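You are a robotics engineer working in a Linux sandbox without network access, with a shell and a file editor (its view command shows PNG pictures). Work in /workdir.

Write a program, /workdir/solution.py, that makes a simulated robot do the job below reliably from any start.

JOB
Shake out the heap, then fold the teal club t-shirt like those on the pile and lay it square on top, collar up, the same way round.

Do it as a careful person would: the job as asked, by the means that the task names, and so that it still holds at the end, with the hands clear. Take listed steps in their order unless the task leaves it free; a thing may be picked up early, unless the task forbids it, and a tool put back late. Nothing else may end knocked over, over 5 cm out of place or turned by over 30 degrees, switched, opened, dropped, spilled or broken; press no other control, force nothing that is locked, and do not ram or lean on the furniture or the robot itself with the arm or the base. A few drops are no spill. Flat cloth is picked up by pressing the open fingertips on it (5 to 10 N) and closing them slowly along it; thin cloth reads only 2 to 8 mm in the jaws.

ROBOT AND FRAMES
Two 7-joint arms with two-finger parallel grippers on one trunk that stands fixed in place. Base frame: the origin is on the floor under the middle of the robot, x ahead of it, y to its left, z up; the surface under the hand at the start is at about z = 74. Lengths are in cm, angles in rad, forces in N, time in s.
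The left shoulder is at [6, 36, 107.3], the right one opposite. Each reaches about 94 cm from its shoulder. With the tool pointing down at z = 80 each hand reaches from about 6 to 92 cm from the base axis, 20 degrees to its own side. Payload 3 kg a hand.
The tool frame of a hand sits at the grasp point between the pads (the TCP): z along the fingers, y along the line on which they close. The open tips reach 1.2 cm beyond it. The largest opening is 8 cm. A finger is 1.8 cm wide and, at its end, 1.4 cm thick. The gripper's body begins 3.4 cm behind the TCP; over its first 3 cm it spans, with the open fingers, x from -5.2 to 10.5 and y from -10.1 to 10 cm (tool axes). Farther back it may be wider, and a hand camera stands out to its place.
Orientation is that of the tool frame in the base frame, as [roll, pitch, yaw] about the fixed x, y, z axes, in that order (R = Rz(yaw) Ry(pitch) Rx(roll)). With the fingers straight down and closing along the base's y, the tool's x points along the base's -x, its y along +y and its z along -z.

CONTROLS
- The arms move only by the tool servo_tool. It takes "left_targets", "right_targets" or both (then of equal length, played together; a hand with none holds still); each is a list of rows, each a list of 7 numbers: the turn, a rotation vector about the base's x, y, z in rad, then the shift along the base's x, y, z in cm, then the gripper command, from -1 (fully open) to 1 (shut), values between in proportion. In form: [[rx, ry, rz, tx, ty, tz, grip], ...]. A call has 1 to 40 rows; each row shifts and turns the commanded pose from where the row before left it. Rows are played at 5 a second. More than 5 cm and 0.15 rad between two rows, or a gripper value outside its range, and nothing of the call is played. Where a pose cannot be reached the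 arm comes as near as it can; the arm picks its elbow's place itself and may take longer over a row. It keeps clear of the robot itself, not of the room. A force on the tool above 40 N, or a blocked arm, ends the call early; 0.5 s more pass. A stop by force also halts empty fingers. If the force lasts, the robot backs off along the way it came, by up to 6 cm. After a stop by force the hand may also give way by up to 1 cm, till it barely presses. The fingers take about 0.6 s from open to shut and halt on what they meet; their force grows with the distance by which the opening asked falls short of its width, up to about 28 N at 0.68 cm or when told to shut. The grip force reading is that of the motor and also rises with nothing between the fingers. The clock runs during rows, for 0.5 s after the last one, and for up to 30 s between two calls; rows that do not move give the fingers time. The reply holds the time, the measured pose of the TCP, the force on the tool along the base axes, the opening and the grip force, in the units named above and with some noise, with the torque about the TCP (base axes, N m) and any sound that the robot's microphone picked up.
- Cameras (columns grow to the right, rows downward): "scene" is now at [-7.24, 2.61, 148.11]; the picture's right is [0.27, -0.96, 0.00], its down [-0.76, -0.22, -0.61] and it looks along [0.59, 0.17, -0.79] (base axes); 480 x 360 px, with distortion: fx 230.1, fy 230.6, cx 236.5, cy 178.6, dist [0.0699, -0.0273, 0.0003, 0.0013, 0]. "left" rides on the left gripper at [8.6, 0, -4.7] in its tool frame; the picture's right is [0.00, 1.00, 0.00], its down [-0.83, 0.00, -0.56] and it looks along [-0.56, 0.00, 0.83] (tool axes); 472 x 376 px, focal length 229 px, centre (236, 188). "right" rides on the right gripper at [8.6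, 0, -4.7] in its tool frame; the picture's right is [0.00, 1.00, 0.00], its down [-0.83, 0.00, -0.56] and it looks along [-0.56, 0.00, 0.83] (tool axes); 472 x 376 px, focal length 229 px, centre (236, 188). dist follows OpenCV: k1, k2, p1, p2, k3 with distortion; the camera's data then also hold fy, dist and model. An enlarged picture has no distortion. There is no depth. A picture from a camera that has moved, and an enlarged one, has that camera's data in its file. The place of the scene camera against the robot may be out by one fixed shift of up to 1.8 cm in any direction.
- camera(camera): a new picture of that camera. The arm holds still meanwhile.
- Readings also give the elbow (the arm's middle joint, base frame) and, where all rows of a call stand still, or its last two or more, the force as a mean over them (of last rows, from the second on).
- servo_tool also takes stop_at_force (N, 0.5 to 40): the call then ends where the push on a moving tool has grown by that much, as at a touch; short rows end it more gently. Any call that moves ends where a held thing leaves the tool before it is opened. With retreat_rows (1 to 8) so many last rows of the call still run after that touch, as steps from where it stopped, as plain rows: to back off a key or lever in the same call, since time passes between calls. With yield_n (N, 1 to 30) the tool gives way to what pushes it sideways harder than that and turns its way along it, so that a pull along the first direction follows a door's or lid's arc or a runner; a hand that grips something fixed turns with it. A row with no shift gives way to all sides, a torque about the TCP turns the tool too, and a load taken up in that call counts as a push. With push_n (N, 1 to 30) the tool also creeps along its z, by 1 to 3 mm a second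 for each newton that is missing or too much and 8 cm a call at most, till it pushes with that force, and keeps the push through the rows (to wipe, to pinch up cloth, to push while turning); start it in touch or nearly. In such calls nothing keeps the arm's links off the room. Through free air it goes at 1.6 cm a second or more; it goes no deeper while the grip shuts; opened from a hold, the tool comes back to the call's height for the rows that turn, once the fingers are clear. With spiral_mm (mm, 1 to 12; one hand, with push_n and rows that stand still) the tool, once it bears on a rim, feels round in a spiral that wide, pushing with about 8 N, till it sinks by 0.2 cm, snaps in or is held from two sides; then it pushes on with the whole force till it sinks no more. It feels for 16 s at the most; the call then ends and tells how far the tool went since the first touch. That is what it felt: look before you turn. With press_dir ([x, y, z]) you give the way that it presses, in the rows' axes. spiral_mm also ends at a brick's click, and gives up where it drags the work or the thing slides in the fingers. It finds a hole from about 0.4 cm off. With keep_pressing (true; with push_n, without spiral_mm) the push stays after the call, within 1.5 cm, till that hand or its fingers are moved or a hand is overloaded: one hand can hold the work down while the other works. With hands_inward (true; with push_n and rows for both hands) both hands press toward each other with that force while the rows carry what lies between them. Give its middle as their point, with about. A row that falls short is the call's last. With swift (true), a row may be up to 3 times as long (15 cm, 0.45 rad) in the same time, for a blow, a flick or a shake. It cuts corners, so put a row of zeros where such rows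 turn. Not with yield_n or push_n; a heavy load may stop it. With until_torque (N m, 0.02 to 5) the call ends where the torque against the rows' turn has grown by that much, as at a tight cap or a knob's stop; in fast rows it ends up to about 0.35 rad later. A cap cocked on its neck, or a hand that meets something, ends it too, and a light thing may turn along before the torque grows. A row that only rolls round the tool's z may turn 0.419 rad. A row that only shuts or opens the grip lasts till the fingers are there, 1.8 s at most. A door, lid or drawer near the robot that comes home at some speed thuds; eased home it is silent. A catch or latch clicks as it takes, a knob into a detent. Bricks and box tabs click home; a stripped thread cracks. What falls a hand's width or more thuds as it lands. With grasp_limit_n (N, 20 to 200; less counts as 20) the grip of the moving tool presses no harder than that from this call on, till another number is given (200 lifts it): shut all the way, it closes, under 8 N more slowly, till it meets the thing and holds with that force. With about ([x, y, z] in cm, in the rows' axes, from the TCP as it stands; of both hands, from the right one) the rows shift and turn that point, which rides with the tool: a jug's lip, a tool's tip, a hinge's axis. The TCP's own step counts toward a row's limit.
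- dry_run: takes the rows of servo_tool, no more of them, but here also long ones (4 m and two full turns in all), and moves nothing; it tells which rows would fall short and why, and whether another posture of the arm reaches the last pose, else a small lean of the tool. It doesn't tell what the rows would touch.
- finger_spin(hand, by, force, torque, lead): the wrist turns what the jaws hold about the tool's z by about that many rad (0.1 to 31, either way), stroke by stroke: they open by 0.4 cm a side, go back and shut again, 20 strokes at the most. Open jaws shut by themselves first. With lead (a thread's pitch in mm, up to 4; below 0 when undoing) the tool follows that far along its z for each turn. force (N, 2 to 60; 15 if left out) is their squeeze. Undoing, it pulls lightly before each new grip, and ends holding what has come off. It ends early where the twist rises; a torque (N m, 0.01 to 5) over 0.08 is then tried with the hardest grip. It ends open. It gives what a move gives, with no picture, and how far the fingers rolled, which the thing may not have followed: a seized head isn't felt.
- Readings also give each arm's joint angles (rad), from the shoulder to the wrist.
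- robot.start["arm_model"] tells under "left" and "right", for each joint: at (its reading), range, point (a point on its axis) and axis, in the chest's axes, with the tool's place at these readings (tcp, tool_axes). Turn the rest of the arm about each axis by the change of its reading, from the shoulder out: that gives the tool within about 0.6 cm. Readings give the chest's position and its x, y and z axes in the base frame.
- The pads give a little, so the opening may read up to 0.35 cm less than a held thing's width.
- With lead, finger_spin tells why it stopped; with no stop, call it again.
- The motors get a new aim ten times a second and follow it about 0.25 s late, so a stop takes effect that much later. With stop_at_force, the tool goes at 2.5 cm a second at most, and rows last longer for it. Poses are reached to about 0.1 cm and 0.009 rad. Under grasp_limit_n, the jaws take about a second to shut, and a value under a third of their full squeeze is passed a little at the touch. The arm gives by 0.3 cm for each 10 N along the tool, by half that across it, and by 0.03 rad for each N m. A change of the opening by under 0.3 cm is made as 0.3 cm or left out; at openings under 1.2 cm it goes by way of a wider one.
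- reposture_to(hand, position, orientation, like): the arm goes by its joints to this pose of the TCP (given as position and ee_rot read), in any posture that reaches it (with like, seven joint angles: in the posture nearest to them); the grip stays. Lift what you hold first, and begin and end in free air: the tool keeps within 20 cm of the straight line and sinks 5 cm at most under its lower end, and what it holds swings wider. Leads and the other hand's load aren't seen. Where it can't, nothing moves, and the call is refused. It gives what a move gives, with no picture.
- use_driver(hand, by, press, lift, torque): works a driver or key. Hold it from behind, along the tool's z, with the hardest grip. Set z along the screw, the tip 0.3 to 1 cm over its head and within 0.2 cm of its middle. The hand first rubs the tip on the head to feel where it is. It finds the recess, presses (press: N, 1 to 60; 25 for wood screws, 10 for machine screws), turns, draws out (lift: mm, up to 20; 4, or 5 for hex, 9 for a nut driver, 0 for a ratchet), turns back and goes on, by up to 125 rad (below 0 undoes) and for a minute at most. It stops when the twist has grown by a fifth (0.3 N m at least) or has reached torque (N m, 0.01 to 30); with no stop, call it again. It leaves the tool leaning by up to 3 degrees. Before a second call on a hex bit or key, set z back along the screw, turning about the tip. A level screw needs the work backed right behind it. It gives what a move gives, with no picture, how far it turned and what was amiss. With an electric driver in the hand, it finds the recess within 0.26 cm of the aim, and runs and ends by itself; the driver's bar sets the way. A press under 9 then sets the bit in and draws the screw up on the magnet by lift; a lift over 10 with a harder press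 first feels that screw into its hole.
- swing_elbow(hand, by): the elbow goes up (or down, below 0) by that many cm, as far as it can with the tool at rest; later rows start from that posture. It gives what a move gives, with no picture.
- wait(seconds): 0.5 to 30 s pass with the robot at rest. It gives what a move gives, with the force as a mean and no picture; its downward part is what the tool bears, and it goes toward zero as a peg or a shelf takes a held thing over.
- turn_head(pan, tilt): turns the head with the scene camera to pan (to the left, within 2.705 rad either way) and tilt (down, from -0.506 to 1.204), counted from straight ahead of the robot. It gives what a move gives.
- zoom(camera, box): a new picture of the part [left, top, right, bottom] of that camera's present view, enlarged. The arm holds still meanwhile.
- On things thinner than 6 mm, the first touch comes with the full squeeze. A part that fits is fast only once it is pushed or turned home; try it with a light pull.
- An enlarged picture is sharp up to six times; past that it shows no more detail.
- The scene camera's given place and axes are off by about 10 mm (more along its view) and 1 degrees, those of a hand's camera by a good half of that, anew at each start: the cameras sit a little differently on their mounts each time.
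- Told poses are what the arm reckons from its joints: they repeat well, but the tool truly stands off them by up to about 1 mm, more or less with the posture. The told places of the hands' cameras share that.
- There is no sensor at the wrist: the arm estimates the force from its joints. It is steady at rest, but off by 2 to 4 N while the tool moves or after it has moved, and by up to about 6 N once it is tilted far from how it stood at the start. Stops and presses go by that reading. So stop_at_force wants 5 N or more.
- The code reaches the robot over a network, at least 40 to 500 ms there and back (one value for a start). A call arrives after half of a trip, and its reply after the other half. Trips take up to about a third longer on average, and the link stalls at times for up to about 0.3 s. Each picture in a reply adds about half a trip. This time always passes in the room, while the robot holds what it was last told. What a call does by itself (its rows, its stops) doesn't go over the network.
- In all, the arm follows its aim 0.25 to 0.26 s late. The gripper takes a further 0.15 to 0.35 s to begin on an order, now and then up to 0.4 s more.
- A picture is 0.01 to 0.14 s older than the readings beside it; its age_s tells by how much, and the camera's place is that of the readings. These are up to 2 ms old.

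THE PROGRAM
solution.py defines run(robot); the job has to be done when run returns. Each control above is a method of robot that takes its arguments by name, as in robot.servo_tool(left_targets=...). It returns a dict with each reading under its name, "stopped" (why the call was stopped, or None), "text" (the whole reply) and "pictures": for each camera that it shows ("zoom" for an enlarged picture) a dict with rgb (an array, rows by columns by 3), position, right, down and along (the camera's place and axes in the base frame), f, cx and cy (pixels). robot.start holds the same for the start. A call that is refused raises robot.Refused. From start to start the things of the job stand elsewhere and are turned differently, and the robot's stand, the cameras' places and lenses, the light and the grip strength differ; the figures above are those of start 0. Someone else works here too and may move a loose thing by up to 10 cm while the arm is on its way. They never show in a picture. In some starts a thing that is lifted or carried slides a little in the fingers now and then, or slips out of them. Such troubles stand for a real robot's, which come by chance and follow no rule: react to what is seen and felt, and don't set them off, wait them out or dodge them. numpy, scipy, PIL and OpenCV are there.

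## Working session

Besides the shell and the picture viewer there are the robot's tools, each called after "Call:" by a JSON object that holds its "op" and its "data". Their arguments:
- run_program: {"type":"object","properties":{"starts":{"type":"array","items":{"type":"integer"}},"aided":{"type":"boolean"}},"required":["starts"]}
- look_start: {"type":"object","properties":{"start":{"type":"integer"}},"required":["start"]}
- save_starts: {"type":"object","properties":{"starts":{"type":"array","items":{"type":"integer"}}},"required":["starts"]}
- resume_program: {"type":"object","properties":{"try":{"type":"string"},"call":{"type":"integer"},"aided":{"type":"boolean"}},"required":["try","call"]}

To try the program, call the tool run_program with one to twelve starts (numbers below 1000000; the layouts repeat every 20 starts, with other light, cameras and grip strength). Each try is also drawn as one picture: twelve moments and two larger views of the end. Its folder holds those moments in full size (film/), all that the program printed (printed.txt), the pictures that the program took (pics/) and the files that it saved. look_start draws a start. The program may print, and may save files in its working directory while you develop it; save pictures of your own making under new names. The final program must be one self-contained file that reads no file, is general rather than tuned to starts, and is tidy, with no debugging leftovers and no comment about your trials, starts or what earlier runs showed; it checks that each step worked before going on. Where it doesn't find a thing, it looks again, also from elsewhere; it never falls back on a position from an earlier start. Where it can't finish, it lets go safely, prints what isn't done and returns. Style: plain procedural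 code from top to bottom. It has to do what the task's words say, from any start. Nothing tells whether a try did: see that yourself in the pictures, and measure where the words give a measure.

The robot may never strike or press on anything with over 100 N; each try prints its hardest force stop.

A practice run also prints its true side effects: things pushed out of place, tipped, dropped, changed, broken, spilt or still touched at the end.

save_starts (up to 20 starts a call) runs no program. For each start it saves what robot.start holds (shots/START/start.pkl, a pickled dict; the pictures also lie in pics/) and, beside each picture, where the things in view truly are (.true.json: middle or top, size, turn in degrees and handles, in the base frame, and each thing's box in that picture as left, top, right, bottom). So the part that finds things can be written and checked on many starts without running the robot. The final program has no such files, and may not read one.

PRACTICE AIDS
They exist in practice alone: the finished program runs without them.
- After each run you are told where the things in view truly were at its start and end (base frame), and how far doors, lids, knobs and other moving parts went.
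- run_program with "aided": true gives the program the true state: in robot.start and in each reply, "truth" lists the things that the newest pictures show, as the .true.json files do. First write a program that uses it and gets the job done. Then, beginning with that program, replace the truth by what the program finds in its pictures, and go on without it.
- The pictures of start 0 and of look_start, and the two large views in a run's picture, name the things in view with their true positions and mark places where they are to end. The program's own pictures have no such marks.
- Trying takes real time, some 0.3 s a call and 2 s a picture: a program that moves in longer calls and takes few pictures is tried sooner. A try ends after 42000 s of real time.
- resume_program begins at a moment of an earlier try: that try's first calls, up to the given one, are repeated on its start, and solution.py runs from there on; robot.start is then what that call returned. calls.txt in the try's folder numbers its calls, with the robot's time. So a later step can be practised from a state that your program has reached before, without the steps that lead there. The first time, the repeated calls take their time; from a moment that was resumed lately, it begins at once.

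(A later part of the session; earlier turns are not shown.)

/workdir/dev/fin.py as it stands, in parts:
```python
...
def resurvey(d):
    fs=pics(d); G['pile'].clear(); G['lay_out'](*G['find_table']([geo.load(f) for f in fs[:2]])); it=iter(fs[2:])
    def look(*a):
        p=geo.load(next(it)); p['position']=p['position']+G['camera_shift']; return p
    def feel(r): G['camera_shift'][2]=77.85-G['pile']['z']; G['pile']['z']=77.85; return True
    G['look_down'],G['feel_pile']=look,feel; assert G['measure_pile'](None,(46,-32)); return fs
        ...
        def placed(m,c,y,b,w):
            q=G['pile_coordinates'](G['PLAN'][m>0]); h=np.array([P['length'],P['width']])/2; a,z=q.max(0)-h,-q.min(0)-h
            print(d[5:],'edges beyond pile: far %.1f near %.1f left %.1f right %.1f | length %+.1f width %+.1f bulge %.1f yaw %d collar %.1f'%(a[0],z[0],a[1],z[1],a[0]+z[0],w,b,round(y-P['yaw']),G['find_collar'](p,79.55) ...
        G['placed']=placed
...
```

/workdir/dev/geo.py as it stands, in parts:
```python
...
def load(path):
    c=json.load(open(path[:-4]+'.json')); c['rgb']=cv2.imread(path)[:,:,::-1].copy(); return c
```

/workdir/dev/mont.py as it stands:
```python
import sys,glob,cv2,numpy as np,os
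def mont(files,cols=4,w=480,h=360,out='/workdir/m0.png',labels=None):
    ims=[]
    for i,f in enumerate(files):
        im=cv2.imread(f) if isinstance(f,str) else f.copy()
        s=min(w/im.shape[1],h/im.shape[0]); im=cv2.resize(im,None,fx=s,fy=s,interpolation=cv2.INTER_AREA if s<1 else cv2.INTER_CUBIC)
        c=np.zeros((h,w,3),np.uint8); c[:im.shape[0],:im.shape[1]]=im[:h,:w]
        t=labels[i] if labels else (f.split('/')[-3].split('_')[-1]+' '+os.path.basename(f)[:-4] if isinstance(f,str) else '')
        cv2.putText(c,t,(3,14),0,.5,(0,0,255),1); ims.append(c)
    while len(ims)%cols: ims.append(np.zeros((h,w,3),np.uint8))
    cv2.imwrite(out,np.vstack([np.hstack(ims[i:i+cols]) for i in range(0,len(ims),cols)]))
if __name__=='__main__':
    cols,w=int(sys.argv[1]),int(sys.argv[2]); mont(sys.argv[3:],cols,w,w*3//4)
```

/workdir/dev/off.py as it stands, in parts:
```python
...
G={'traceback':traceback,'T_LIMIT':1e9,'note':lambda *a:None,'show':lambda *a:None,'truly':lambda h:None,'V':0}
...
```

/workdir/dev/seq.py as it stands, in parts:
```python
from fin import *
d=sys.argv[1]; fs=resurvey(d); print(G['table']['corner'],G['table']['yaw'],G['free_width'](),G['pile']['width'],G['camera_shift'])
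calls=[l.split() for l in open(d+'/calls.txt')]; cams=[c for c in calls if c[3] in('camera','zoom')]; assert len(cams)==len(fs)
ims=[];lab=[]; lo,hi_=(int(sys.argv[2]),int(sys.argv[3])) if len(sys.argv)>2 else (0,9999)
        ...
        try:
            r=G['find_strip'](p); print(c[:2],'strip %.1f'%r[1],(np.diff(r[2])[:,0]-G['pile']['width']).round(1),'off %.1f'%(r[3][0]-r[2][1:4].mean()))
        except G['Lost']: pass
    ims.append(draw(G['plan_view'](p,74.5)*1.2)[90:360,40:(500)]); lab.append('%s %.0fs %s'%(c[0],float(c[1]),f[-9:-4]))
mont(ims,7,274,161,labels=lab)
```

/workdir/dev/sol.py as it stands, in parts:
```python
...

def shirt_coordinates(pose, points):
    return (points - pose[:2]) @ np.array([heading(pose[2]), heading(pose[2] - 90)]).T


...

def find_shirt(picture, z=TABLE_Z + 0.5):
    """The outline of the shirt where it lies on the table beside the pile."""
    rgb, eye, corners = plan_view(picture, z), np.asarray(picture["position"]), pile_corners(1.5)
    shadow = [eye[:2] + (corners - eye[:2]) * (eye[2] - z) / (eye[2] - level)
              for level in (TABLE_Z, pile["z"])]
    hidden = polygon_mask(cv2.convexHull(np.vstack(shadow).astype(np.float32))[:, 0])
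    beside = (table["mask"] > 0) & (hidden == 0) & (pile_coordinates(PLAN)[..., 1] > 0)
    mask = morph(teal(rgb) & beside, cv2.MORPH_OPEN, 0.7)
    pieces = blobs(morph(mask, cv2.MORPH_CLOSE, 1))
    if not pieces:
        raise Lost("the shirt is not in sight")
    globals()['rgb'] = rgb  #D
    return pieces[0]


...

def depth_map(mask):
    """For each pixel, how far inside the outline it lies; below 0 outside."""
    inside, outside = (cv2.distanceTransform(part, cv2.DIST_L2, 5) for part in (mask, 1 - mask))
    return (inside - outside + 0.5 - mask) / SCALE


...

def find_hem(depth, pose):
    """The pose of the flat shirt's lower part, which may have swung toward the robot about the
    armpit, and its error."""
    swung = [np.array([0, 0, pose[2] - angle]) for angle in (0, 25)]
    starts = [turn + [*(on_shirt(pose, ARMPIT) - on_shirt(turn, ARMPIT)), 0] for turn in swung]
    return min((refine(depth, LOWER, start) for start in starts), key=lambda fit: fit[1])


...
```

View /workdir/m0.png

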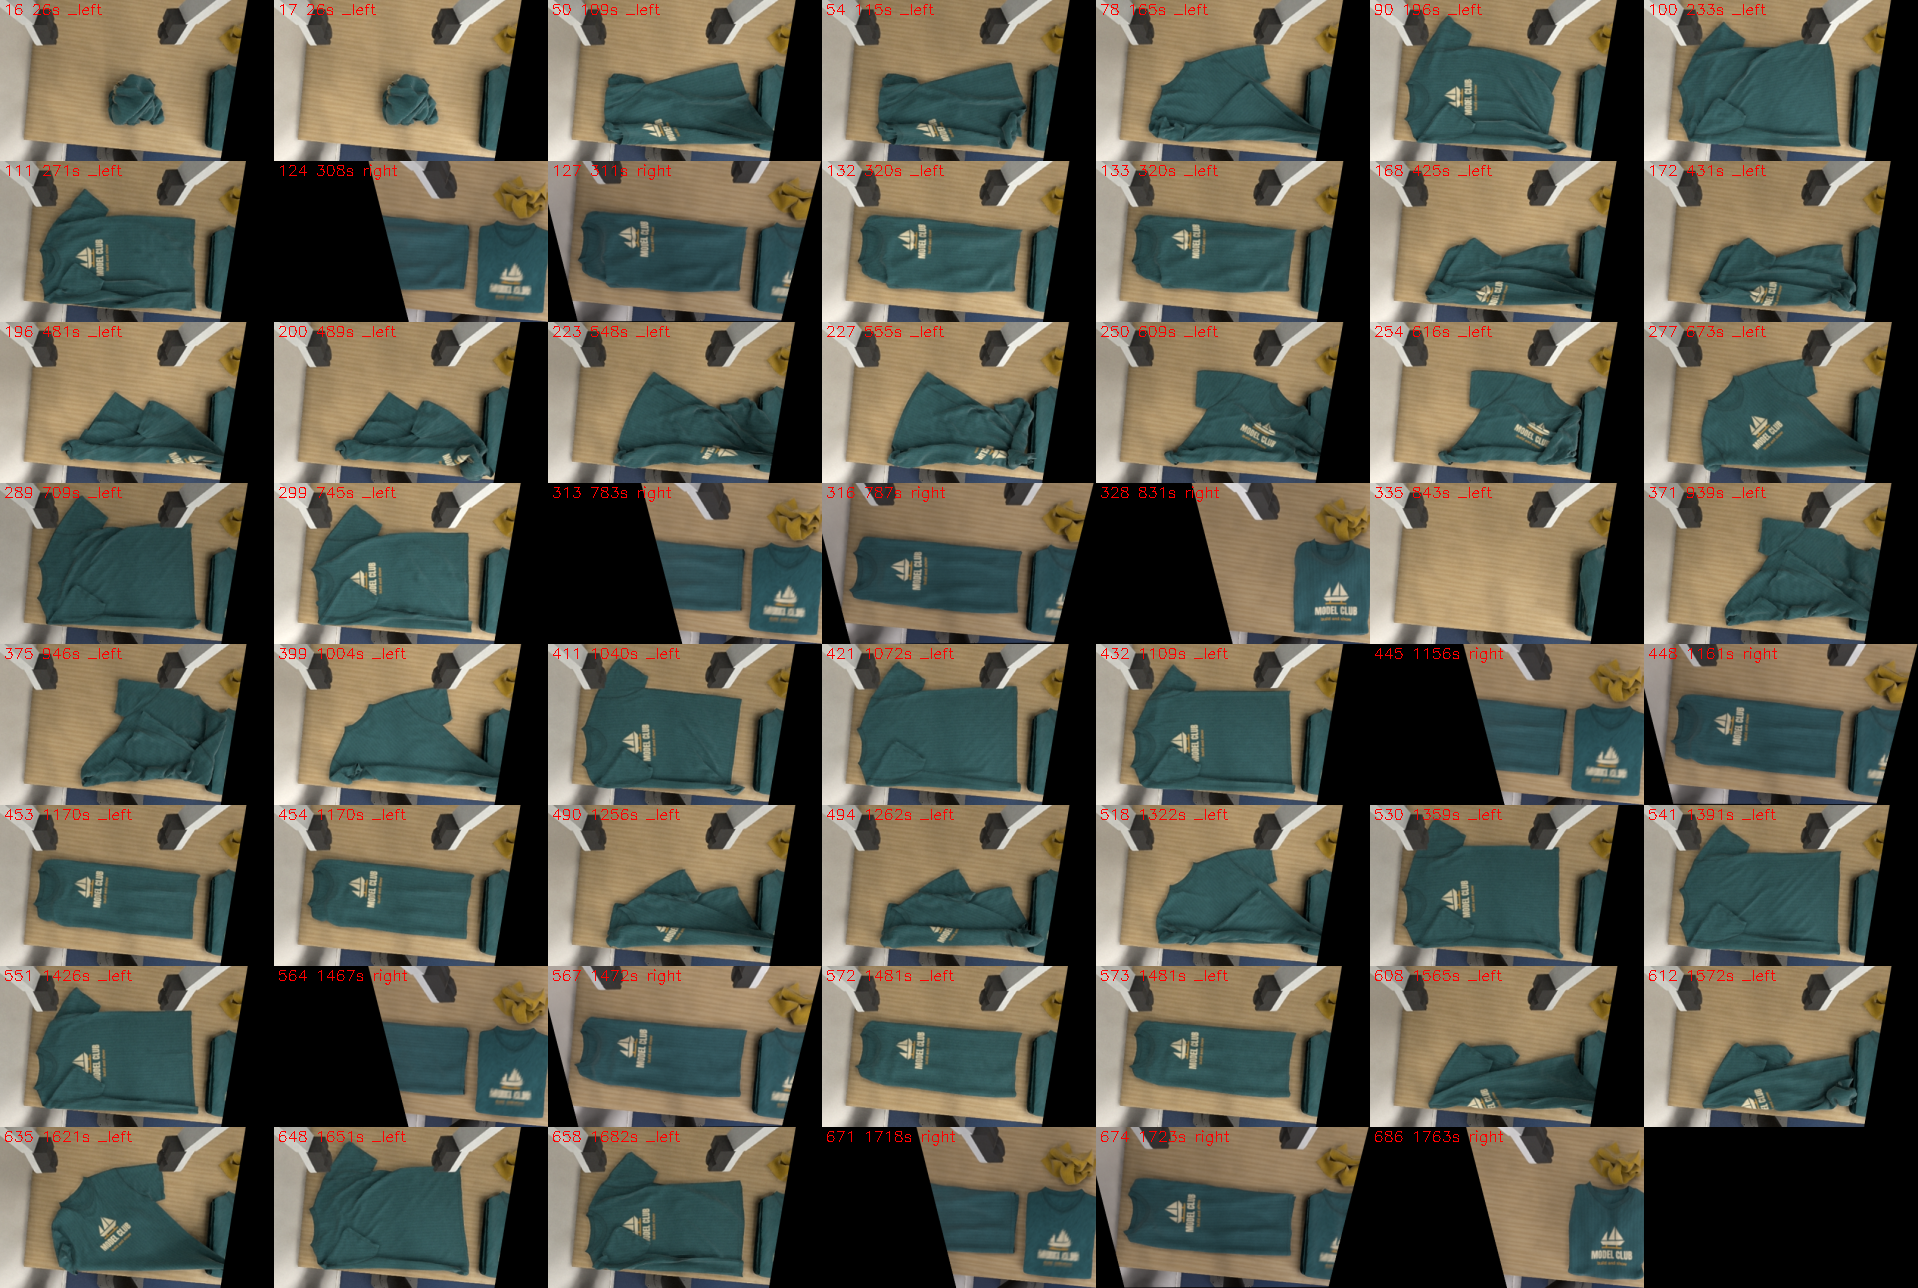

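```bash
cd /workdir && cat dev/hi.py; ls dev; cat > dev/tab.py <<'E'
"""every flat lay, strip and placement of some runs, measured again from the pictures"""
from fin import *
import pickle
out={}
for d in sys.argv[1:]:
    try: fs=resurvey(d)
    except Exception as e: print(d,'no survey',repr(e)); continue
    calls=[l.split() for l in open(d+'/calls.txt')]; cams=[c for c in calls if c[3] in('camera','zoom')]
    if len(cams)!=len(fs): print(d,'count',len(cams),len(fs)); continue
    print(d,'free %.1f'%G['free_width']())
    for i,(c,f) in list(enumerate(zip(cams,fs)))[6:]:
        if 'scene' in f: continue
        p=geo.load(f)
        if 'zoom' in f:
            p['position']=geo.load(fs[i-1])['position']+G['camera_shift']; print('   ',c[0],'      COLLAR %.1f'%G['find_collar'](p,79.55)); continue
        if p['position'][2]<118: continue
        try:
            if 'right' in f and p['position'][1]>-20:
                p['position']=p['position']+G['camera_shift']
                r=G['find_strip'](p); print('   ',c[0],'   STRIP %.1f'%r[1],(np.diff(r[2])[:,0]-G['pile']['width']).round(1),'off %.1f'%(r[3][0]-r[2][1:4].mean()),'print to far %.1f near %.1f'%(r[2][1:4,1].mean()-r[3][0],r[3][0]-r[2][1:4,0].mean()))
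            elif 'left' in f:
                m=G['find_shirt'](p)
                if G['area'](m)<2250: continue
                depth,motif=G['depth_map'](m),G['printed'](G['plan_view'](p,74.5),m)
                pose=G['match'](depth,G['OUTLINE'],range(-28,29,4))[0]; u,ue=G['refine'](depth,G['UPPER'],pose); l,le=G['find_hem'](depth,pose)
                if ue>1.3: continue
                a=G['area'](motif); q=G['shirt_coordinates'](u,G['PLAN'][motif]) if a>25 else None
                print('   ',c[0],'flat ue %.2f le %.2f twist %+.1f area %d'%(ue,le,u[2]-l[2],G['area'](m)),'' if q is None else 'print %d mean %.1f far %.1f'%(a,q[:,0].mean(),np.percentile(q[:,0],99.5)))
        except G['Lost']: pass
E
time python3 dev/tab.py runs/030_start* 
```

```text
from off import *
import json
def truth(d):
    s=int(re.search(r'start(\d+)',d).group(1))%20
    for f in glob.glob(f'/workdir/shots/{s}/pics/*.true.json'):
        for t in json.load(open(f))['things']:
            if 'folded' in t['name'] and t['centre'][2]>76: return t
    return {'centre':[*(G['pile']['centre']+[.5,0]),77],'yaw':G['pile']['yaw']-90}
def hi(d,f,z,k=10):
    p=geo.load(f); p['position']=p['position']+G['camera_shift']; T=truth(d); yaw=T['yaw']+90
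    a=np.arange(22,-22,-1/k); l=np.arange(19,-19,-1/k)
    pts=np.array(T['centre'][:2])+a[:,None,None]*G['heading'](yaw)+l[None,:,None]*G['heading'](yaw+90)
    im=G['sample'](p,G['at_height'](pts,z))[0]; im=np.clip(im*110/np.median(im[150:300,100:280,1]),0,255).astype(np.uint8)[...,::-1].copy()
    cv2.rectangle(im,(int(4.7*k),int(3.4*k)),(int(33.3*k),int(40.6*k)),(0,0,255),1); return im
if __name__=='__main__':
    ims=[];lab=[]
    for d in sys.argv[2:]:
        pre=d.endswith('-'); d=d.rstrip('-'); S=list(shots(d))
        for n,who,f,T in S:
            if (who=='fold_shirt/look_down/photo' if pre else who.endswith('check_pile/look_down/photo')):
                ims.append(hi(d,f,G['pile']['z']+(0 if pre else 2))); lab.append(d[5:]+' %d'%n)
                if pre: break
    mont(ims,int(sys.argv[1]),380,440,labels=lab)
__pycache__
build.sh
cor.py
ed.py
fake.py
fin.py
flare.py
geo.py
hangs.py
hh.py
hi.py
hp.py
hs.py
kin.py
lib.py
lint.py
mkstate.py
mm.py
mont.py
off.py
pinches.py
seq.py
sol.py
sol_008.py
sol_012.py
sol_018.py
sol_021.py
sol_023.py
sol_026.py
sol_028.py
sol_030.py
spans.py
st8.py
story.py
t1.py
t10.py
t11.py
t2.py
t3.py
t4.py
t5.py
t6.py
t7.py
t8.py
t9.py
t_all.py
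t_chk.py
t_col.py
t_col2.py
t_cre.py
t_low.py
t_print.py
t_sl.py
t_sl2.py
t_sl3.py
tail.py
tc.py
x_arm.py
x_pat.py
x_r.py
x_r2.py
x_t.py
x_z.py
runs/030_start40 free 74.2
    62 flat ue 0.55 le 0.08 twist +4.6 area 2785 
    73 flat ue 0.66 le 0.22 twist +5.8 area 2847 print 100 mean 1.0 far 8.6
    89    STRIP 69.9 [-1.9 -1.4 -1.9 -1.6 -1.6 -1.6 -1.6] off 1.2 print to far 11.8 near 14.2
    102       COLLAR -1.0
runs/030_start41 free 75.1
    117 flat ue 0.69 le 0.53 twist +19.8 area 2605 
    128 flat ue 0.43 le 0.44 twist +7.6 area 2599 print 81 mean 0.1 far 6.4
    144    STRIP 68.3 [-0.8 -1.4 -1.8 -1.7 -1.6 -1.3 -1. ] off 0.1 print to far 13.0 near 13.2
    237 flat ue 0.30 le 0.08 twist +5.3 area 2998 
    247 flat ue 0.35 le 0.14 twist +1.5 area 2952 print 107 mean 1.7 far 9.2
    263    STRIP 68.1 [-1.3 -1.3 -1.4 -1.9 -1.8 -1.8 -0.5] off 0.8 print to far 12.4 near 13.9
    277       COLLAR -2.4
runs/030_start42 free 76.3
    62 flat ue 0.58 le 0.44 twist +6.5 area 2894 
    73 flat ue 0.36 le 0.08 twist +4.7 area 2851 print 109 mean 1.1 far 8.6
    89    STRIP 69.3 [-1.7 -1.5 -1.7 -1.5 -1.5 -1.5 -1.7] off 0.3 print to far 12.8 near 13.4
    102       COLLAR 0.1
runs/030_start43 free 73.3
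    62 flat ue 0.88 le 0.20 twist +18.2 area 2595 print 103 mean 1.3 far 8.8
    73 flat ue 0.70 le 0.16 twist +1.2 area 2870 
    83 flat ue 0.80 le 0.07 twist +3.2 area 2894 print 105 mean 2.2 far 9.8
    99    STRIP 69.6 [-0.2  0.  -0.3 -0.6 -1.1 -1.4 -1.3] off 2.0 print to far 11.8 near 15.9
    112       COLLAR -1.5
runs/030_start44 free 75.2
    144 flat ue 0.47 le 0.08 twist +5.8 area 3022 print 124 mean -0.4 far 7.4
    160    STRIP 69.2 [-2.1 -2.6 -3.  -2.9 -2.2 -2.6 -1.3] off -0.5 print to far 13.0 near 11.9
    336 flat ue 0.63 le 0.64 twist +20.9 area 2640 print 117 mean -0.1 far 7.3
    347 flat ue 0.40 le 0.23 twist -3.4 area 2999 
    357 flat ue 0.54 le 0.10 twist +2.8 area 2812 print 122 mean 3.5 far 11.6
    373    STRIP 68.8 [-1.  -1.4 -1.9 -1.6 -2.2 -1.8 -2.4] off 1.5 print to far 11.5 near 14.6
    386       COLLAR -0.4
runs/030_start45 free 74.3
    228 flat ue 0.55 le 0.55 twist +20.1 area 2626 print 101 mean 0.5 far 8.0
    239 flat ue 0.51 le 0.11 twist +3.8 area 2910 
    249 flat ue 0.79 le 0.09 twist +7.1 area 2877 print 104 mean 4.2 far 11.7
    265    STRIP 69.3 [-1.8 -1.6 -1.5 -1.4 -1.4 -1.5 -1.6] off 2.1 print to far 11.1 near 15.3
    396 flat ue 0.44 le 0.13 twist +6.6 area 2940 
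    406 flat ue 0.51 le 0.08 twist +4.7 area 2872 print 101 mean 2.9 far 10.2
    422    STRIP 69.6 [-1.8 -2.1 -2.  -1.7 -1.7 -2.1 -2.7] off 1.3 print to far 11.7 near 14.2
    753 flat ue 0.46 le 0.05 twist +7.6 area 2951 print 103 mean 0.1 far 7.5
    769    STRIP 68.6 [-1.6 -2.2 -2.5 -2.4 -1.7 -1.4 -0. ] off 1.0 print to far 11.8 near 13.7
    782       COLLAR 0.8
runs/030_start46 free 75.9
    62 flat ue 0.36 le 0.19 twist +3.3 area 2972 
    73 flat ue 0.35 le 0.04 twist +5.9 area 2885 print 102 mean 2.3 far 9.9
    89    STRIP 70.9 [-1.3 -1.  -0.8 -0.6 -0.4 -0.8 -1.5] off 1.3 print to far 12.3 near 14.9
    102       COLLAR -0.2
runs/030_start47 free 74.3
    63 flat ue 0.41 le 0.14 twist +5.4 area 2932 
    74 flat ue 0.26 le 0.10 twist +4.5 area 2927 print 125 mean 1.4 far 9.0
    90    STRIP 69.7 [-1.9 -1.7 -1.9 -1.7 -1.9 -1.7 -1.8] off 1.4 print to far 11.6 near 14.4
    103       COLLAR 2.4
runs/030_start48 free 75.1
    144 flat ue 0.46 le 0.07 twist +8.2 area 2818 
    154 flat ue 0.31 le 0.17 twist +6.1 area 2929 print 106 mean 0.8 far 8.5
    170    STRIP 68.8 [-0.7 -0.6 -0.7 -0.6 -0.4 -0.3  0.3] off 1.9 print to far 11.8 near 15.5
    183       COLLAR 2.1
runs/030_start49 free 68.1
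    149 flat ue 0.49 le 0.68 twist +8.9 area 2406 
    245 flat ue 0.64 le 0.26 twist +0.2 area 2432 print 109 mean 3.9 far 11.6
    261    STRIP 64.5 [-1.   1.1  1.5  0.3 -1.2 -1.9 -2. ] off 1.2 print to far 13.2 near 15.6
    667 flat ue 0.48 le 0.18 twist +5.0 area 2857 
    677 flat ue 0.27 le 0.31 twist +0.8 area 3117 print 108 mean 0.2 far 8.0
    693    STRIP 68.0 [-1.7 -1.1 -0.8 -0.5  0.   0.9  1. ] off 0.4 print to far 13.1 near 13.9
    802 flat ue 0.64 le 1.07 twist +11.6 area 2680 print 98 mean 0.1 far 7.3
    889 flat ue 0.39 le 0.26 twist -0.9 area 2899 
    899 flat ue 0.45 le 0.27 twist +0.7 area 2985 print 110 mean 2.2 far 10.0
    915    STRIP 68.2 [-0.5  0.1  0.4  0.4  0.7  0.8 -0.5] off 1.4 print to far 12.7 near 15.5
    928       COLLAR 1.8
runs/030_start50 free 74.1
    90 flat ue 0.40 le 0.36 twist +19.1 area 2483 print 101 mean 2.3 far 9.6
    100 flat ue 0.48 le 0.45 twist -0.1 area 2721 
    111 flat ue 0.64 le 0.10 twist +5.3 area 2485 print 104 mean 6.1 far 13.5
    127    STRIP 68.0 [ 0.2  2.7  2.1  1.8  1.7  0.4 -1.2] off 5.6 print to far 9.4 near 20.6
    289 flat ue 0.31 le 0.34 twist +2.7 area 2762 
    299 flat ue 0.49 le 0.09 twist +2.4 area 2626 print 86 mean 4.4 far 11.0
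    316    STRIP 69.6 [-1.7 -1.2 -0.8 -0.7 -0.7 -0.7 -1.6] off 1.3 print to far 12.2 near 14.7
    329       COLLAR -2.9
    411 flat ue 0.51 le 0.09 twist +11.7 area 2669 print 105 mean 0.6 far 8.0
    421 flat ue 0.23 le 0.17 twist +4.2 area 2804 
    432 flat ue 0.55 le 0.09 twist +5.3 area 2750 print 103 mean 2.8 far 10.1
    448    STRIP 68.8 [-1.   0.4 -0.1  0.5  0.7  0.3 -0.1] off 3.0 print to far 11.0 near 17.1
    530 flat ue 0.50 le 0.30 twist +9.7 area 2792 print 106 mean 1.5 far 8.9
    541 flat ue 0.32 le 0.13 twist +1.6 area 2771 
    551 flat ue 0.64 le 0.08 twist +3.8 area 2730 print 97 mean 3.6 far 10.7
    567    STRIP 69.1 [-1.7 -1.  -0.9 -0.4  0.   0.3  0.3] off 2.8 print to far 10.8 near 16.3
    648 flat ue 0.28 le 0.50 twist +10.3 area 2731 
    658 flat ue 0.49 le 0.08 twist -5.2 area 2525 print 90 mean 5.2 far 12.1
    674    STRIP 69.1 [-0.4  0.1 -0.1 -0.5 -1.2 -1.8 -2. ] off 1.5 print to far 12.3 near 15.4
    687       COLLAR -1.2
runs/030_start51 free 74.8
    63 flat ue 0.60 le 0.13 twist +9.2 area 2720 
    73 flat ue 0.49 le 0.09 twist +4.5 area 2968 print 107 mean -0.3 far 7.3
    89    STRIP 69.3 [-2.  -2.5 -2.7 -2.6 -2.7 -3.  -3.2] off -0.5 print to far 13.1 near 12.0
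    186 flat ue 0.23 le 0.14 twist +6.5 area 2998 
    197 flat ue 0.25 le 0.08 twist +5.3 area 3025 print 107 mean 0.8 far 8.4
    213    STRIP 68.7 [-1.8 -2.2 -2.3 -2.4 -2.6 -2.7 -2.2] off 0.4 print to far 12.3 near 13.1
    226       COLLAR -1.5
real	0m30.193s
user	0m23.942s
sys	0m2.172s
```

```bash
cd /workdir && diff <(grep -v '#D$' dev/sol.py) solution.py | head -3; cp solution.py dev/final_030.py; cat dev/off.py dev/ed.py dev/story.py; python3 dev/tab.py runs/029_start* runs/028_start* runs/026_start*
```

```text
"""offline access to a run's state and pictures"""
import sys; sys.path.insert(0,'/workdir/dev')
import numpy as np, cv2, traceback, glob, re, geo
from mont import mont
G={'traceback':traceback,'T_LIMIT':1e9,'note':lambda *a:None,'show':lambda *a:None,'truly':lambda h:None,'V':0}
exec(compile(open('/workdir/dev/sol.py').read(),'sol','exec'),G)
def shots(d):
    import pickle
    t,p,c=pickle.load(open(d+'/state.pkl','rb')); G['table'].update(t); G['pile'].update(p); G['camera_shift'][:]=c
    fs=[f for f in sorted(glob.glob(d+'/pics/*.png')) if '/000_' not in f]; L=open(d+'/log.txt').read().split('\n'); k=0
    for i,l in enumerate(L):
        m=re.match(r'\[(\d+)\] (camera|zoom) (\S+)',l)
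        if m:
            t=re.search(r'TRUE (\[\[.*\]\]) neck (\[.*?\])',L[i+1])
            yield int(m.group(1)),m.group(3),fs[k],(np.array(eval(t.group(1))+[eval(t.group(2))]) if t else None); k+=1
def draw(rgb,*pts):
    im=np.ascontiguousarray(np.clip(rgb,0,255).astype(np.uint8))
    for p,c in zip(pts,[(255,0,0),(255,255,0),(0,0,255),(255,0,255)]*3):
        for q in np.reshape(p,(-1,2)): cv2.circle(im,tuple(int(v) for v in G['to_pixels'](q)),3 if np.size(p)<12 else 1,c,-1)
    return im[...,::-1]
import re
P='/workdir/dev/sol.py'
def sub(old,new):
    s=open(P).read(); assert s.count(old)==1,(s.count(old),old); open(P,'w').write(s.replace(old,new))
def fn(name,new):
    s=open(P).read(); a=s.index(f'def {name}('); m=re.search(r'\n\n\n(?=\S)',s[a:]); b=a+m.start() if m else len(s.rstrip())
    open(P,'w').write(s[:a]+new.strip('\n')+s[b:] if new else s[:a]+s[b+3:])
import re,sys
for d in sys.argv[1:]:
    print('==',d); t=0; out=[]
    for l in open(d+'/log.txt'):
        m=re.match(r'\[(\d+)\] .* t ([\d.]+)(.*)',l)
        if m:
            t=float(m.group(2)); n=m.group(1)
            if m.group(3).strip() and 'stretch' not in l: out.append('STOP[%s]'%n+m.group(3)[8:70])
        if not l.startswith('  # '): continue
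        l=l[4:].strip(); w=l.split()
        def near(a):
            a=eval(a)
            if not a: return '?'
            i=a.index(min(a)); return ['h0','h1','s0','s1','nk'][i]+':%d'%a[i]
        if w[0]=='hang': out.append('hang%s %.0f %s'%(w[1][0].upper(),float(w[2]),near(l.split('true')[1])))
        elif w[0]=='holds': out.append('<'+' '.join(near(a) for a in re.findall(r'\[.*?\]',l))+'>')
        elif w[0]=='stretch': out.append('span'+w[3])
        elif w[0]=='far': out.append('far%.0f/%.0f'%(float(w[1]),float(w[2])))
        elif w[0]=='diagonal': out.append('diag[%s] %s/%s\n   %.0fs'%(n,w[1],w[2],t))
        elif w[0]=='pinch': out.append((w[1][-6:]+':'+','.join(re.findall(r'\], ([-\d.]+)\)',l))) if w[1]!='out' else l)
        elif w[0]=='flat': out.append('FLAT[%s] %s %s p%.0f'%(n,w[1],w[2],float(w[-1])))
        elif w[0] in('LOST','SHORT','refused'): out.append('[%s]'%n+l[:230]+'\n  ')
        elif w[0] in ('PLACED','DONE','strip'): out.append(w[0])
    print('   '+' '.join(out))
runs/029_start26 free 76.8
runs/029_start30 free 76.5
runs/029_start31 free 72.5
runs/029_start9 free 68.5
runs/028_start19 free 75.8
    114 flat ue 0.45 le 0.34 twist +6.8 area 2626 
    124 flat ue 0.33 le 0.18 twist -0.5 area 2902 print 108 mean 2.0 far 9.6
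    142    STRIP 69.3 [-1.7 -1.6 -1.7 -2.  -2.1 -1.7 -1.8] off 0.9 print to far 12.1 near 13.9
    157       COLLAR 0.6
    160       COLLAR 0.8
runs/028_start21 free 74.8
    59 flat ue 0.50 le 0.13 twist +15.7 area 2786 print 102 mean -0.0 far 7.6
    70 flat ue 0.27 le 0.10 twist +3.9 area 3043 
    80 flat ue 0.42 le 0.08 twist +1.4 area 3012 print 104 mean 2.1 far 9.9
    97    STRIP 70.6 [-0.4 -0.   0.2  0.2 -0.  -0.4 -0.7] off 1.6 print to far 12.6 near 15.8
    112       COLLAR 1.9
    115       COLLAR 1.8
runs/028_start22 free 75.8
    59 flat ue 0.47 le 0.13 twist +7.0 area 2819 
    70 flat ue 0.25 le 0.12 twist +1.7 area 2866 print 106 mean 1.0 far 8.4
    87    STRIP 69.1 [-1.9 -1.6 -1.8 -1.5 -1.5 -1.3 -1. ] off 1.2 print to far 11.8 near 14.2
    103       COLLAR -1.0
    106       COLLAR -0.9
runs/028_start24 free 73.5
    120 flat ue 0.38 le 0.12 twist +12.9 area 2687 
    130 flat ue 0.34 le 0.14 twist +4.3 area 2772 print 111 mean 2.3 far 9.7
    147    STRIP 70.3 [-1.1 -1.  -1.1 -1.2 -1.4 -1.3 -1.3] off 1.7 print to far 11.9 near 15.3
    162       COLLAR -0.8
    165       COLLAR -0.6
runs/028_start28 free 77.2
    60 flat ue 0.57 le 0.08 twist +5.6 area 3154 
    71 flat ue 0.43 le 0.07 twist +4.3 area 3232 print 116 mean -0.4 far 7.4
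    88    STRIP 70.8 [-1.2 -1.4 -1.3 -1.7 -1.8 -1.6 -1.5] off -1.4 print to far 14.7 near 12.0
    103       COLLAR -1.0
    106       COLLAR -1.0
runs/028_start30 free 76.5
    176 flat ue 0.29 le 0.24 twist +5.6 area 3086 
    186 flat ue 0.21 le 0.13 twist +4.6 area 2960 print 108 mean 2.1 far 9.7
    204    STRIP 69.9 [-0.7 -0.5 -0.6 -0.6 -0.7 -0.8 -0.6] off 1.1 print to far 12.6 near 14.9
    219       COLLAR -0.4
    222       COLLAR -0.4
runs/028_start32 free 75.8
    59 flat ue 0.49 le 0.18 twist +6.2 area 2841 
    70 flat ue 0.61 le 0.12 twist +5.9 area 2811 print 101 mean 2.7 far 10.1
    87    STRIP 70.3 [-0.9 -0.5 -0.6 -0.9 -1.4 -1.8 -1.5] off 2.1 print to far 11.6 near 15.7
    200 flat ue 0.54 le 0.11 twist +6.2 area 2793 
    211 flat ue 0.67 le 0.08 twist +3.6 area 2853 print 102 mean 1.6 far 9.1
    228    STRIP 70.3 [-0.7 -0.6 -0.9 -0.9 -0.9 -0.8 -1. ] off 1.9 print to far 11.7 near 15.5
runs/028_start33 free 76.4
    115 flat ue 0.46 le 0.06 twist +8.4 area 2841 
    125 flat ue 0.47 le 0.14 twist +5.2 area 2868 print 116 mean 1.4 far 8.9
    142    STRIP 68.9 [-1.7 -1.5 -1.7 -2.  -2.  -2.1 -1.7] off 0.5 print to far 12.4 near 13.4
    157       COLLAR 0.5
    160       COLLAR 0.6
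runs/028_start34 free 74.2
    59 flat ue 0.54 le 0.28 twist +2.4 area 2860 
    70 flat ue 0.42 le 0.09 twist +5.2 area 2794 print 105 mean 2.8 far 10.2
    87    STRIP 68.8 [-1.4 -0.9 -0.8 -1.  -1.2 -1.4 -1.5] off 2.2 print to far 11.0 near 15.4
    102       COLLAR 1.2
    105       COLLAR 2.4
runs/028_start35 free 78.3
    59 flat ue 0.63 le 0.14 twist +33.3 area 2456 print 111 mean -0.6 far 7.0
    64 flat ue 0.62 le 0.14 twist +33.2 area 2456 print 111 mean -0.5 far 7.1
    65 flat ue 0.63 le 0.13 twist +33.4 area 2458 print 112 mean -0.5 far 7.0
    127 flat ue 0.21 le 0.66 twist -2.2 area 2300 print 111 mean -0.0 far 7.6
    139 flat ue 0.40 le 0.06 twist +2.8 area 2865 
    150 flat ue 0.27 le 0.12 twist +2.1 area 2926 print 116 mean 1.3 far 9.0
    167    STRIP 69.5 [-2.1 -1.4 -1.3 -1.3 -1.5 -1.4 -1.3] off 1.6 print to far 11.6 near 14.8
runs/028_start37 free 73.5
    59 flat ue 0.49 le 0.09 twist +5.5 area 2716 
    70 flat ue 0.42 le 0.11 twist +3.0 area 2743 print 98 mean 1.9 far 9.0
    225 flat ue 0.58 le 0.22 twist +14.6 area 2393 print 100 mean 4.7 far 12.1
    236 flat ue 0.59 le 0.11 twist -9.5 area 2620 
    246 flat ue 0.76 le 0.12 twist -5.1 area 2612 print 105 mean 7.5 far 15.1
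    263    STRIP 68.2 [ 0.9  3.1  2.9  2.9  2.3  0.8 -0.2] off 6.3 print to far 9.1 near 21.8
runs/028_start38 free 75.6
    188 flat ue 0.42 le 0.09 twist +9.8 area 2814 
    198 flat ue 0.35 le 0.07 twist +4.0 area 2899 print 115 mean 0.0 far 7.5
    216    STRIP 69.2 [-2.  -2.3 -2.1 -1.9 -2.  -1.9 -0.9] off -0.3 print to far 13.0 near 12.4
runs/026_start17 free 73.8
    60 flat ue 0.43 le 0.13 twist +7.1 area 2840 
    70 flat ue 0.47 le 0.13 twist +3.1 area 2862 print 109 mean 1.3 far 8.8
    87    STRIP 70.4 [ 0.1  0.  -0.   0.1 -0.2 -0.1  0. ] off 0.4 print to far 13.7 near 14.5
runs/026_start20 free 73.9
    64 flat ue 0.61 le 0.23 twist +0.9 area 2979 
    74 flat ue 0.64 le 0.09 twist +1.3 area 2869 print 104 mean 3.5 far 11.1
    91    STRIP 69.5 [-1.3 -1.8 -1.8 -2.3 -2.8 -2.5 -2.5] off -0.4 print to far 13.3 near 12.5
runs/026_start23 free 74.3
    195 flat ue 0.41 le 0.60 twist +14.8 area 2671 
    206 flat ue 0.34 le 0.14 twist +6.2 area 2850 print 100 mean 0.4 far 7.7
    223    STRIP 67.8 [-0.9 -1.8 -1.9 -1.9 -1.7 -1.4 -1.1] off 0.3 print to far 12.6 near 13.2
runs/026_start25 free 76.8
    87 flat ue 0.60 le 0.09 twist +14.7 area 2667 print 117 mean 0.5 far 8.0
    98 flat ue 0.23 le 0.21 twist +5.0 area 2947 
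    108 flat ue 0.30 le 0.11 twist +3.1 area 2968 print 119 mean 0.9 far 8.5
    125    STRIP 69.8 [-0.7 -0.8 -0.8 -0.5 -0.4 -0.4 -0.5] off 1.8 print to far 11.8 near 15.4
    221 flat ue 0.54 le 0.06 twist +11.7 area 2833 print 118 mean -0.4 far 7.2
    232 flat ue 0.29 le 0.20 twist +3.8 area 2967 
    242 flat ue 0.29 le 0.07 twist +4.5 area 2966 print 117 mean 0.7 far 8.3
    259    STRIP 69.7 [-1.8 -2.  -1.9 -1.7 -1.4 -1.2 -1.5] off 1.0 print to far 12.0 near 14.0
runs/026_start26 free 76.8
    59 flat ue 0.36 le 0.20 twist +5.6 area 2970 
    69 flat ue 0.28 le 0.14 twist +5.5 area 2982 print 104 mean 1.6 far 9.3
    86    STRIP 69.0 [-1.6 -1.6 -1.6 -1.5 -2.  -1.6 -1.5] off 0.4 print to far 12.7 near 13.5
runs/026_start27 free 74.4
    60 flat ue 0.48 le 0.12 twist +5.7 area 2998 
    71 flat ue 0.28 le 0.12 twist +3.1 area 2925 print 94 mean 1.2 far 8.4
    88    STRIP 69.2 [-2.9 -2.9 -2.6 -2.5 -2.3 -2.4 -2.2] off 0.5 print to far 12.0 near 12.9
runs/026_start31 free 72.5
    60 flat ue 0.44 le 0.15 twist +8.2 area 2873 
    70 flat ue 0.30 le 0.11 twist +1.9 area 2920 print 104 mean 0.9 far 8.0
    87    STRIP 70.4 [-0.9 -1.  -1.4 -1.3 -1.3 -1.  -0.6] off 0.3 print to far 13.2 near 13.7
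    184 flat ue 0.48 le 0.44 twist +13.7 area 2611 
    194 flat ue 0.31 le 0.09 twist +5.6 area 2884 print 113 mean 0.9 far 8.3
    211    STRIP 70.3 [-1.9 -2.1 -2.3 -2.1 -1.5 -1.3 -2.1] off 0.2 print to far 12.8 near 13.2
runs/026_start33 free 76.4
    59 flat ue 0.49 le 0.07 twist +9.6 area 2796 print 117 mean -0.2 far 7.4
    70 flat ue 0.21 le 0.14 twist +2.1 area 2931 
    80 flat ue 0.29 le 0.08 twist +4.1 area 2929 print 116 mean 1.1 far 8.7
    97    STRIP 69.0 [-1.9 -1.7 -1.6 -1.5 -1.4 -1.4 -1.8] off 1.0 print to far 11.9 near 14.0
runs/026_start36 free 76.8
    59 flat ue 0.57 le 0.68 twist +15.0 area 2609 print 101 mean 0.8 far 8.1
    69 flat ue 0.24 le 0.18 twist +2.7 area 2953 
    80 flat ue 0.27 le 0.08 twist +3.1 area 3032 print 113 mean 1.6 far 9.2
    97    STRIP 70.1 [-2.  -1.6 -1.6 -1.4 -1.7 -2.  -2.2] off 1.2 print to far 11.7 near 14.2
runs/026_start38 free 75.6
    60 flat ue 0.36 le 0.14 twist +8.9 area 2840 
    71 flat ue 0.24 le 0.19 twist +2.1 area 2867 print 112 mean 2.2 far 9.7
    88    STRIP 69.0 [-1.5 -1.3 -1.6 -2.  -2.  -2.  -2.4] off 0.2 print to far 12.6 near 13.1
runs/026_start39 free 76.6
    59 flat ue 0.40 le 0.28 twist +8.5 area 2936 print 113 mean 0.4 far 7.9
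    76    STRIP 69.3 [-2.3 -2.  -2.  -1.5 -1.4 -1.6 -2. ] off 0.6 print to far 12.3 near 13.4
runs/026_start9 free 68.5
    60 flat ue 0.59 le 0.11 twist +9.2 area 2962 
    70 flat ue 0.24 le 0.14 twist +4.2 area 3001 print 114 mean 1.0 far 8.8
    87    STRIP 68.7 [-2.3 -1.9 -1.4 -1.  -0.7 -0.6 -0.3] off -0.4 print to far 13.6 near 12.9
```

```bash
cd /workdir && cat dev/x_r.py dev/x_r2.py dev/mkstate.py; sed -n 84,106p runs/030_start51/calls.txt; sed -n 264,282p runs/030_start45/calls.txt; sed -n 421,438p runs/030_start45/calls.txt; grep -h -A3 'strip len' runs/02[3-8]*/log.txt | grep -c strip; for f in runs/02[3-8]*/log.txt; do awk -v f=$f '/strip len/{s=1} s&&/# pinch/{print f, $0} /PLACED|LOST/{s=0}' $f; done | cut -c1-220
```

```text
def job(robot):
    now.update(robot.start); jaws.update(left=OPEN, right=OPEN)
    lay_out(-7.0, 27.24, 60.28); pile.update({k: np.array(v) if type(v) == list else v for k, v in {'centre': [44.6, -35.7], 'yaw': -6.2, 'z': 77.6, 'length': 34.7, 'width': 27.7, 'motif': [37.7, -35.1]}.items()}); pile.update(ahead=heading(pile['yaw']), left=heading(pile['yaw'] + 90))
    act(robot.wait, seconds=0.5)
    strip = fold_sides(robot, *turn_print_up(robot))
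    fold_onto_pile(robot, *strip)
    outline, motif = look_at_pile(robot, pile["z"] + 2)
    note('placed', (motif - pile['motif']).round(1), [np.round(v, 1).tolist() for v in rectangle(outline)[::2]])

def hook(robot, span):
    for lean, splay in ((20, 8), (20, 35), (0, 35), (0, 8), (-25, 20), (45, 20)):
        move_abreast(robot, [((58, -10), pile["z"] + 41, 40, span, lean, splay)] * 4, step=4)
        note(lean, splay, rel())


def job(robot):
    restore(robot, SHUT)
    lay_on_pile(robot)
    check_pile(robot)
# mkstate.py RUN -> source that restores table, pile, camera_shift
import sys,pickle,zlib,base64,numpy as np
t,p,c=pickle.load(open(sys.argv[1]+'/state.pkl','rb'))
p['looks']=np.round(p['looks'])
b=base64.b64encode(zlib.compress(pickle.dumps((t,p,c)))).decode()
print(f'''

def restore(robot, grip=OPEN):
    global VERBOSE, T_LIMIT
    import zlib, base64
    t, p, c = pickle.loads(zlib.decompress(base64.b64decode("{b}")))
    table.update(t); pile.update(p); camera_shift[:] = c; VERBOSE = True; T_LIMIT = 9999
    now.update(robot.start); jaws.update(left=grip, right=grip)
    act(robot.wait, seconds=0.5)
''')
84 211.2 s reposture_to
85 212.2 s servo_tool
86 212.5 s camera
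87 214.4 s servo_tool
88 215.8 s servo_tool
89 216.1 s camera
90 219.3 s servo_tool
91 222.6 s servo_tool
92 224.2 s servo_tool
93 232.3 s servo_tool
94 235.2 s servo_tool
95 238.4 s servo_tool
96 239.9 s servo_tool
97 245.2 s servo_tool
98 251.0 s servo_tool
99 252.8 s servo_tool
100 256.4 s servo_tool
101 258.0 s servo_tool
102 267.3 s servo_tool
103 269.8 s servo_tool
104 273.9 s servo_tool
105 276.0 s reposture_to
106 278.1 s servo_tool
264 578.0 s servo_tool
265 578.1 s camera
266 581.1 s servo_tool
267 584.2 s servo_tool
268 585.6 s servo_tool
269 598.8 s servo_tool
270 602.5 s servo_tool
271 605.6 s servo_tool
272 607.0 s servo_tool
273 621.0 s servo_tool
274 623.8 s servo_tool
275 627.3 s servo_tool
276 628.7 s servo_tool
277 642.9 s servo_tool
278 645.5 s servo_tool
279 649.2 s servo_tool
280 651.1 s reposture_to
281 653.5 s servo_tool
282 656.4 s servo_tool
421 977.7 s servo_tool
422 977.8 s camera
423 981.5 s servo_tool
424 984.6 s servo_tool
425 986.1 s servo_tool
426 989.6 s servo_tool
427 990.8 s servo_tool
428 996.4 s servo_tool
429 999.4 s servo_tool
430 1000.8 s servo_tool
431 1010.6 s servo_tool
432 1013.2 s servo_tool
433 1016.5 s servo_tool
434 1017.9 s servo_tool
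435 1022.7 s servo_tool
436 1028.3 s servo_tool
437 1030.1 s servo_tool
438 1033.9 s servo_tool
39
runs/023_start1/log.txt   # pinch pinch_layers {'l': ([36.9, 19.3, 75.8], 0.71), 'r': ([56.4, 18.6, 75.7], 0.63)} [(75.81, 5.6), (75.66, 8.3)] 10.6 
runs/023_start10/log.txt   # pinch pinch_layers {'l': ([38.6, 12.3, 75.8], 0.77), 'r': ([57.9, 10.3, 75.8], 0.74)} [(75.8, 5.6), (75.93, 5.3)] 9.3 
runs/023_start12/log.txt   # pinch pinch_layers {'l': ([37.4, 20.0, 75.8], 0.71), 'r': ([56.8, 19.1, 75.7], 0.71)} [(75.78, 6.5), (75.62, 6.1)] 9.8 
runs/023_start12/log.txt   # pinch pinch_layers {'l': ([36.7, 19.9, 75.8], 0.71), 'r': ([56.1, 18.9, 75.7], 0.69)} [(75.76, 8.6), (75.7, 7.7)] 10.4 
runs/023_start14/log.txt   # pinch pinch_layers {'l': ([37.5, 20.2, 75.8], 1.4), 'r': ([56.8, 19.8, 75.7], 1.22)} [(75.77, 5.7), (75.61, 5.1)] 6.6 stopped in row 7 (left hand): the held thing left the tool; the commanded
runs/023_start15/log.txt   # pinch pinch_layers {'l': ([36.6, 14.9, 75.8], 0.76), 'r': ([56.2, 13.9, 75.8], 0.69)} [(75.76, 5.8), (75.75, 6.5)] 8.8 
runs/023_start2/log.txt   # pinch pinch_layers {'l': ([37.6, 20.8, 75.8], 0.79), 'r': ([57.0, 20.8, 75.8], 0.73)} [(75.75, 5.6), (75.7, 10.0)] 5.5 
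runs/023_start4/log.txt   # pinch pinch_layers {'l': ([37.5, 18.8, 75.8], 0.72), 'r': ([56.9, 18.3, 75.8], 0.58)} [(75.75, 5.6), (75.75, 6.8)] 3.0 
runs/023_start8/log.txt   # pinch pinch_layers {'l': ([42.1, 18.3, 75.8], 0.82), 'r': ([61.2, 15.2, 75.7], 0.76)} [(75.82, 6.6), (75.69, 7.0)] 9.6 
runs/026_start17/log.txt   # pinch pinch_layers {'l': ([37.2, 20.9, 75.8], 0.74), 'r': ([56.6, 19.8, 76.0], 0.67)} [(75.75, 4.9), (75.79, 6.1)] 9.7 
runs/026_start20/log.txt   # pinch pinch_layers {'l': ([38.8, 19.1, 75.8], 0.62), 'r': ([58.3, 19.1, 75.7], 0.62)} [(75.72, 9.3), (75.69, 5.9)] 10.3 
runs/026_start23/log.txt   # pinch pinch_layers {'l': ([37.1, 23.0, 75.8], 0.73), 'r': ([56.5, 22.5, 75.6], 0.59)} [(75.81, 5.8), (75.65, 5.2)] 8.8 
runs/026_start25/log.txt   # pinch pinch_layers {'l': ([37.0, 15.8, 75.8], 0.71), 'r': ([56.3, 15.4, 75.8], 0.75)} [(75.78, 5.3), (75.7, 6.8)] 9.9 
runs/026_start25/log.txt   # pinch pinch_layers {'l': ([36.9, 15.5, 75.8], 0.82), 'r': ([56.3, 14.9, 75.7], 0.78)} [(75.71, 7.3), (75.67, 5.3)] 9.4 
runs/026_start26/log.txt   # pinch pinch_layers {'l': ([36.4, 18.3, 75.8], 0.71), 'r': ([56.0, 17.5, 75.8], 0.69)} [(75.76, 6.2), (75.79, 5.9)] 10.0 
runs/026_start27/log.txt   # pinch pinch_layers {'l': ([36.6, 17.7, 75.8], 0.85), 'r': ([56.0, 17.1, 75.7], 0.64)} [(75.82, 5.3), (75.75, 5.9)] 10.1 
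runs/026_start31/log.txt   # pinch pinch_layers {'l': ([37.2, 19.1, 75.7], 0.7), 'r': ([56.8, 17.6, 75.9], 0.7)} [(75.74, 6.4), (75.82, 6.4)] 9.6 
runs/026_start31/log.txt   # pinch pinch_layers {'l': ([37.5, 19.4, 75.7], 0.67), 'r': ([57.0, 18.4, 75.9], 0.74)} [(75.76, 6.2), (75.86, 5.9)] 8.4 
runs/026_start33/log.txt   # pinch pinch_layers {'l': ([37.3, 12.3, 75.8], 0.74), 'r': ([56.6, 11.3, 75.6], 0.7)} [(75.78, 7.4), (75.65, 4.8)] 9.7 
runs/026_start36/log.txt   # pinch pinch_layers {'l': ([37.8, 12.4, 75.8], 0.69), 'r': ([57.2, 11.3, 75.7], 0.76)} [(75.77, 5.6), (75.66, 6.8)] 8.8 
runs/026_start38/log.txt   # pinch pinch_layers {'l': ([38.3, 15.1, 75.8], 0.78), 'r': ([57.8, 13.6, 75.8], 0.62)} [(75.84, 6.2), (75.77, 6.8)] 3.3 
runs/026_start39/log.txt   # pinch pinch_layers {'l': ([37.1, 14.2, 75.8], 0.78), 'r': ([56.6, 13.1, 75.7], 0.75)} [(75.81, 6.9), (75.77, 5.1)] 8.9 
runs/026_start9/log.txt   # pinch pinch_layers {'l': ([41.7, 13.8, 75.8], 0.78), 'r': ([61.0, 11.7, 75.8], 0.75)} [(75.79, 6.3), (75.81, 7.2)] 9.8 
runs/028_start19/log.txt   # pinch pinch_layers {'l': ([36.5, 14.5, 75.8], 0.73), 'r': ([55.9, 14.1, 75.8], 0.73)} [(75.79, 6.2), (75.77, 7.0)] 9.3 
runs/028_start21/log.txt   # pinch pinch_layers {'l': ([36.8, 18.4, 75.8], 0.8), 'r': ([56.3, 17.8, 75.8], 0.73)} [(75.82, 6.2), (75.73, 6.8)] 8.2 
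runs/028_start22/log.txt   # pinch pinch_layers {'l': ([38.1, 19.8, 75.8], 0.77), 'r': ([57.6, 19.2, 75.8], 0.72)} [(75.79, 6.5), (75.69, 7.4)] 10.3 
runs/028_start24/log.txt   # pinch pinch_layers {'l': ([38.0, 19.3, 75.7], 0.76), 'r': ([57.5, 18.5, 75.8], 0.7)} [(75.74, 5.5), (75.77, 5.9)] 9.3 
runs/028_start28/log.txt   # pinch pinch_layers {'l': ([42.1, 16.5, 75.8], 0.77), 'r': ([61.3, 13.7, 75.8], 0.69)} [(75.87, 5.1), (75.76, 7.8)] 9.6 
runs/028_start30/log.txt   # pinch pinch_layers {'l': ([38.1, 11.0, 75.8], 0.77), 'r': ([57.5, 9.3, 75.8], 0.77)} [(75.75, 7.3), (75.82, 6.7)] 9.7 
runs/028_start32/log.txt   # pinch pinch_layers {'l': ([36.7, 19.8, 75.7], 0.66), 'r': ([56.1, 19.1, 75.8], 0.7)} [(75.76, 5.7), (75.74, 6.4)] 9.7 
runs/028_start32/log.txt   # pinch pinch_layers {'l': ([37.1, 19.6, 75.7], 0.67), 'r': ([56.5, 18.8, 75.8], 0.74)} [(75.74, 7.4), (75.75, 6.1)] 10.0 
runs/028_start33/log.txt   # pinch pinch_layers {'l': ([37.3, 12.7, 75.8], 0.57), 'r': ([56.7, 11.7, 75.8], 0.55)} [(75.77, 7.1), (75.76, 6.4)] 3.9 
runs/028_start34/log.txt   # pinch pinch_layers {'l': ([36.4, 19.8, 75.8], 0.77), 'r': ([55.7, 18.9, 75.7], 0.71)} [(75.8, 4.3), (75.77, 5.4)] 9.4 
runs/028_start35/log.txt   # pinch pinch_layers {'l': ([36.7, 13.5, 75.8], 0.73), 'r': ([56.1, 12.6, 75.6], 0.73)} [(75.83, 5.4), (75.66, 5.5)] 10.0 
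runs/028_start38/log.txt   # pinch pinch_layers {'l': ([37.9, 15.0, 75.9], 0.7), 'r': ([57.2, 13.1, 75.8], 0.78)} [(75.86, 7.5), (75.8, 6.1)] 8.6 
```

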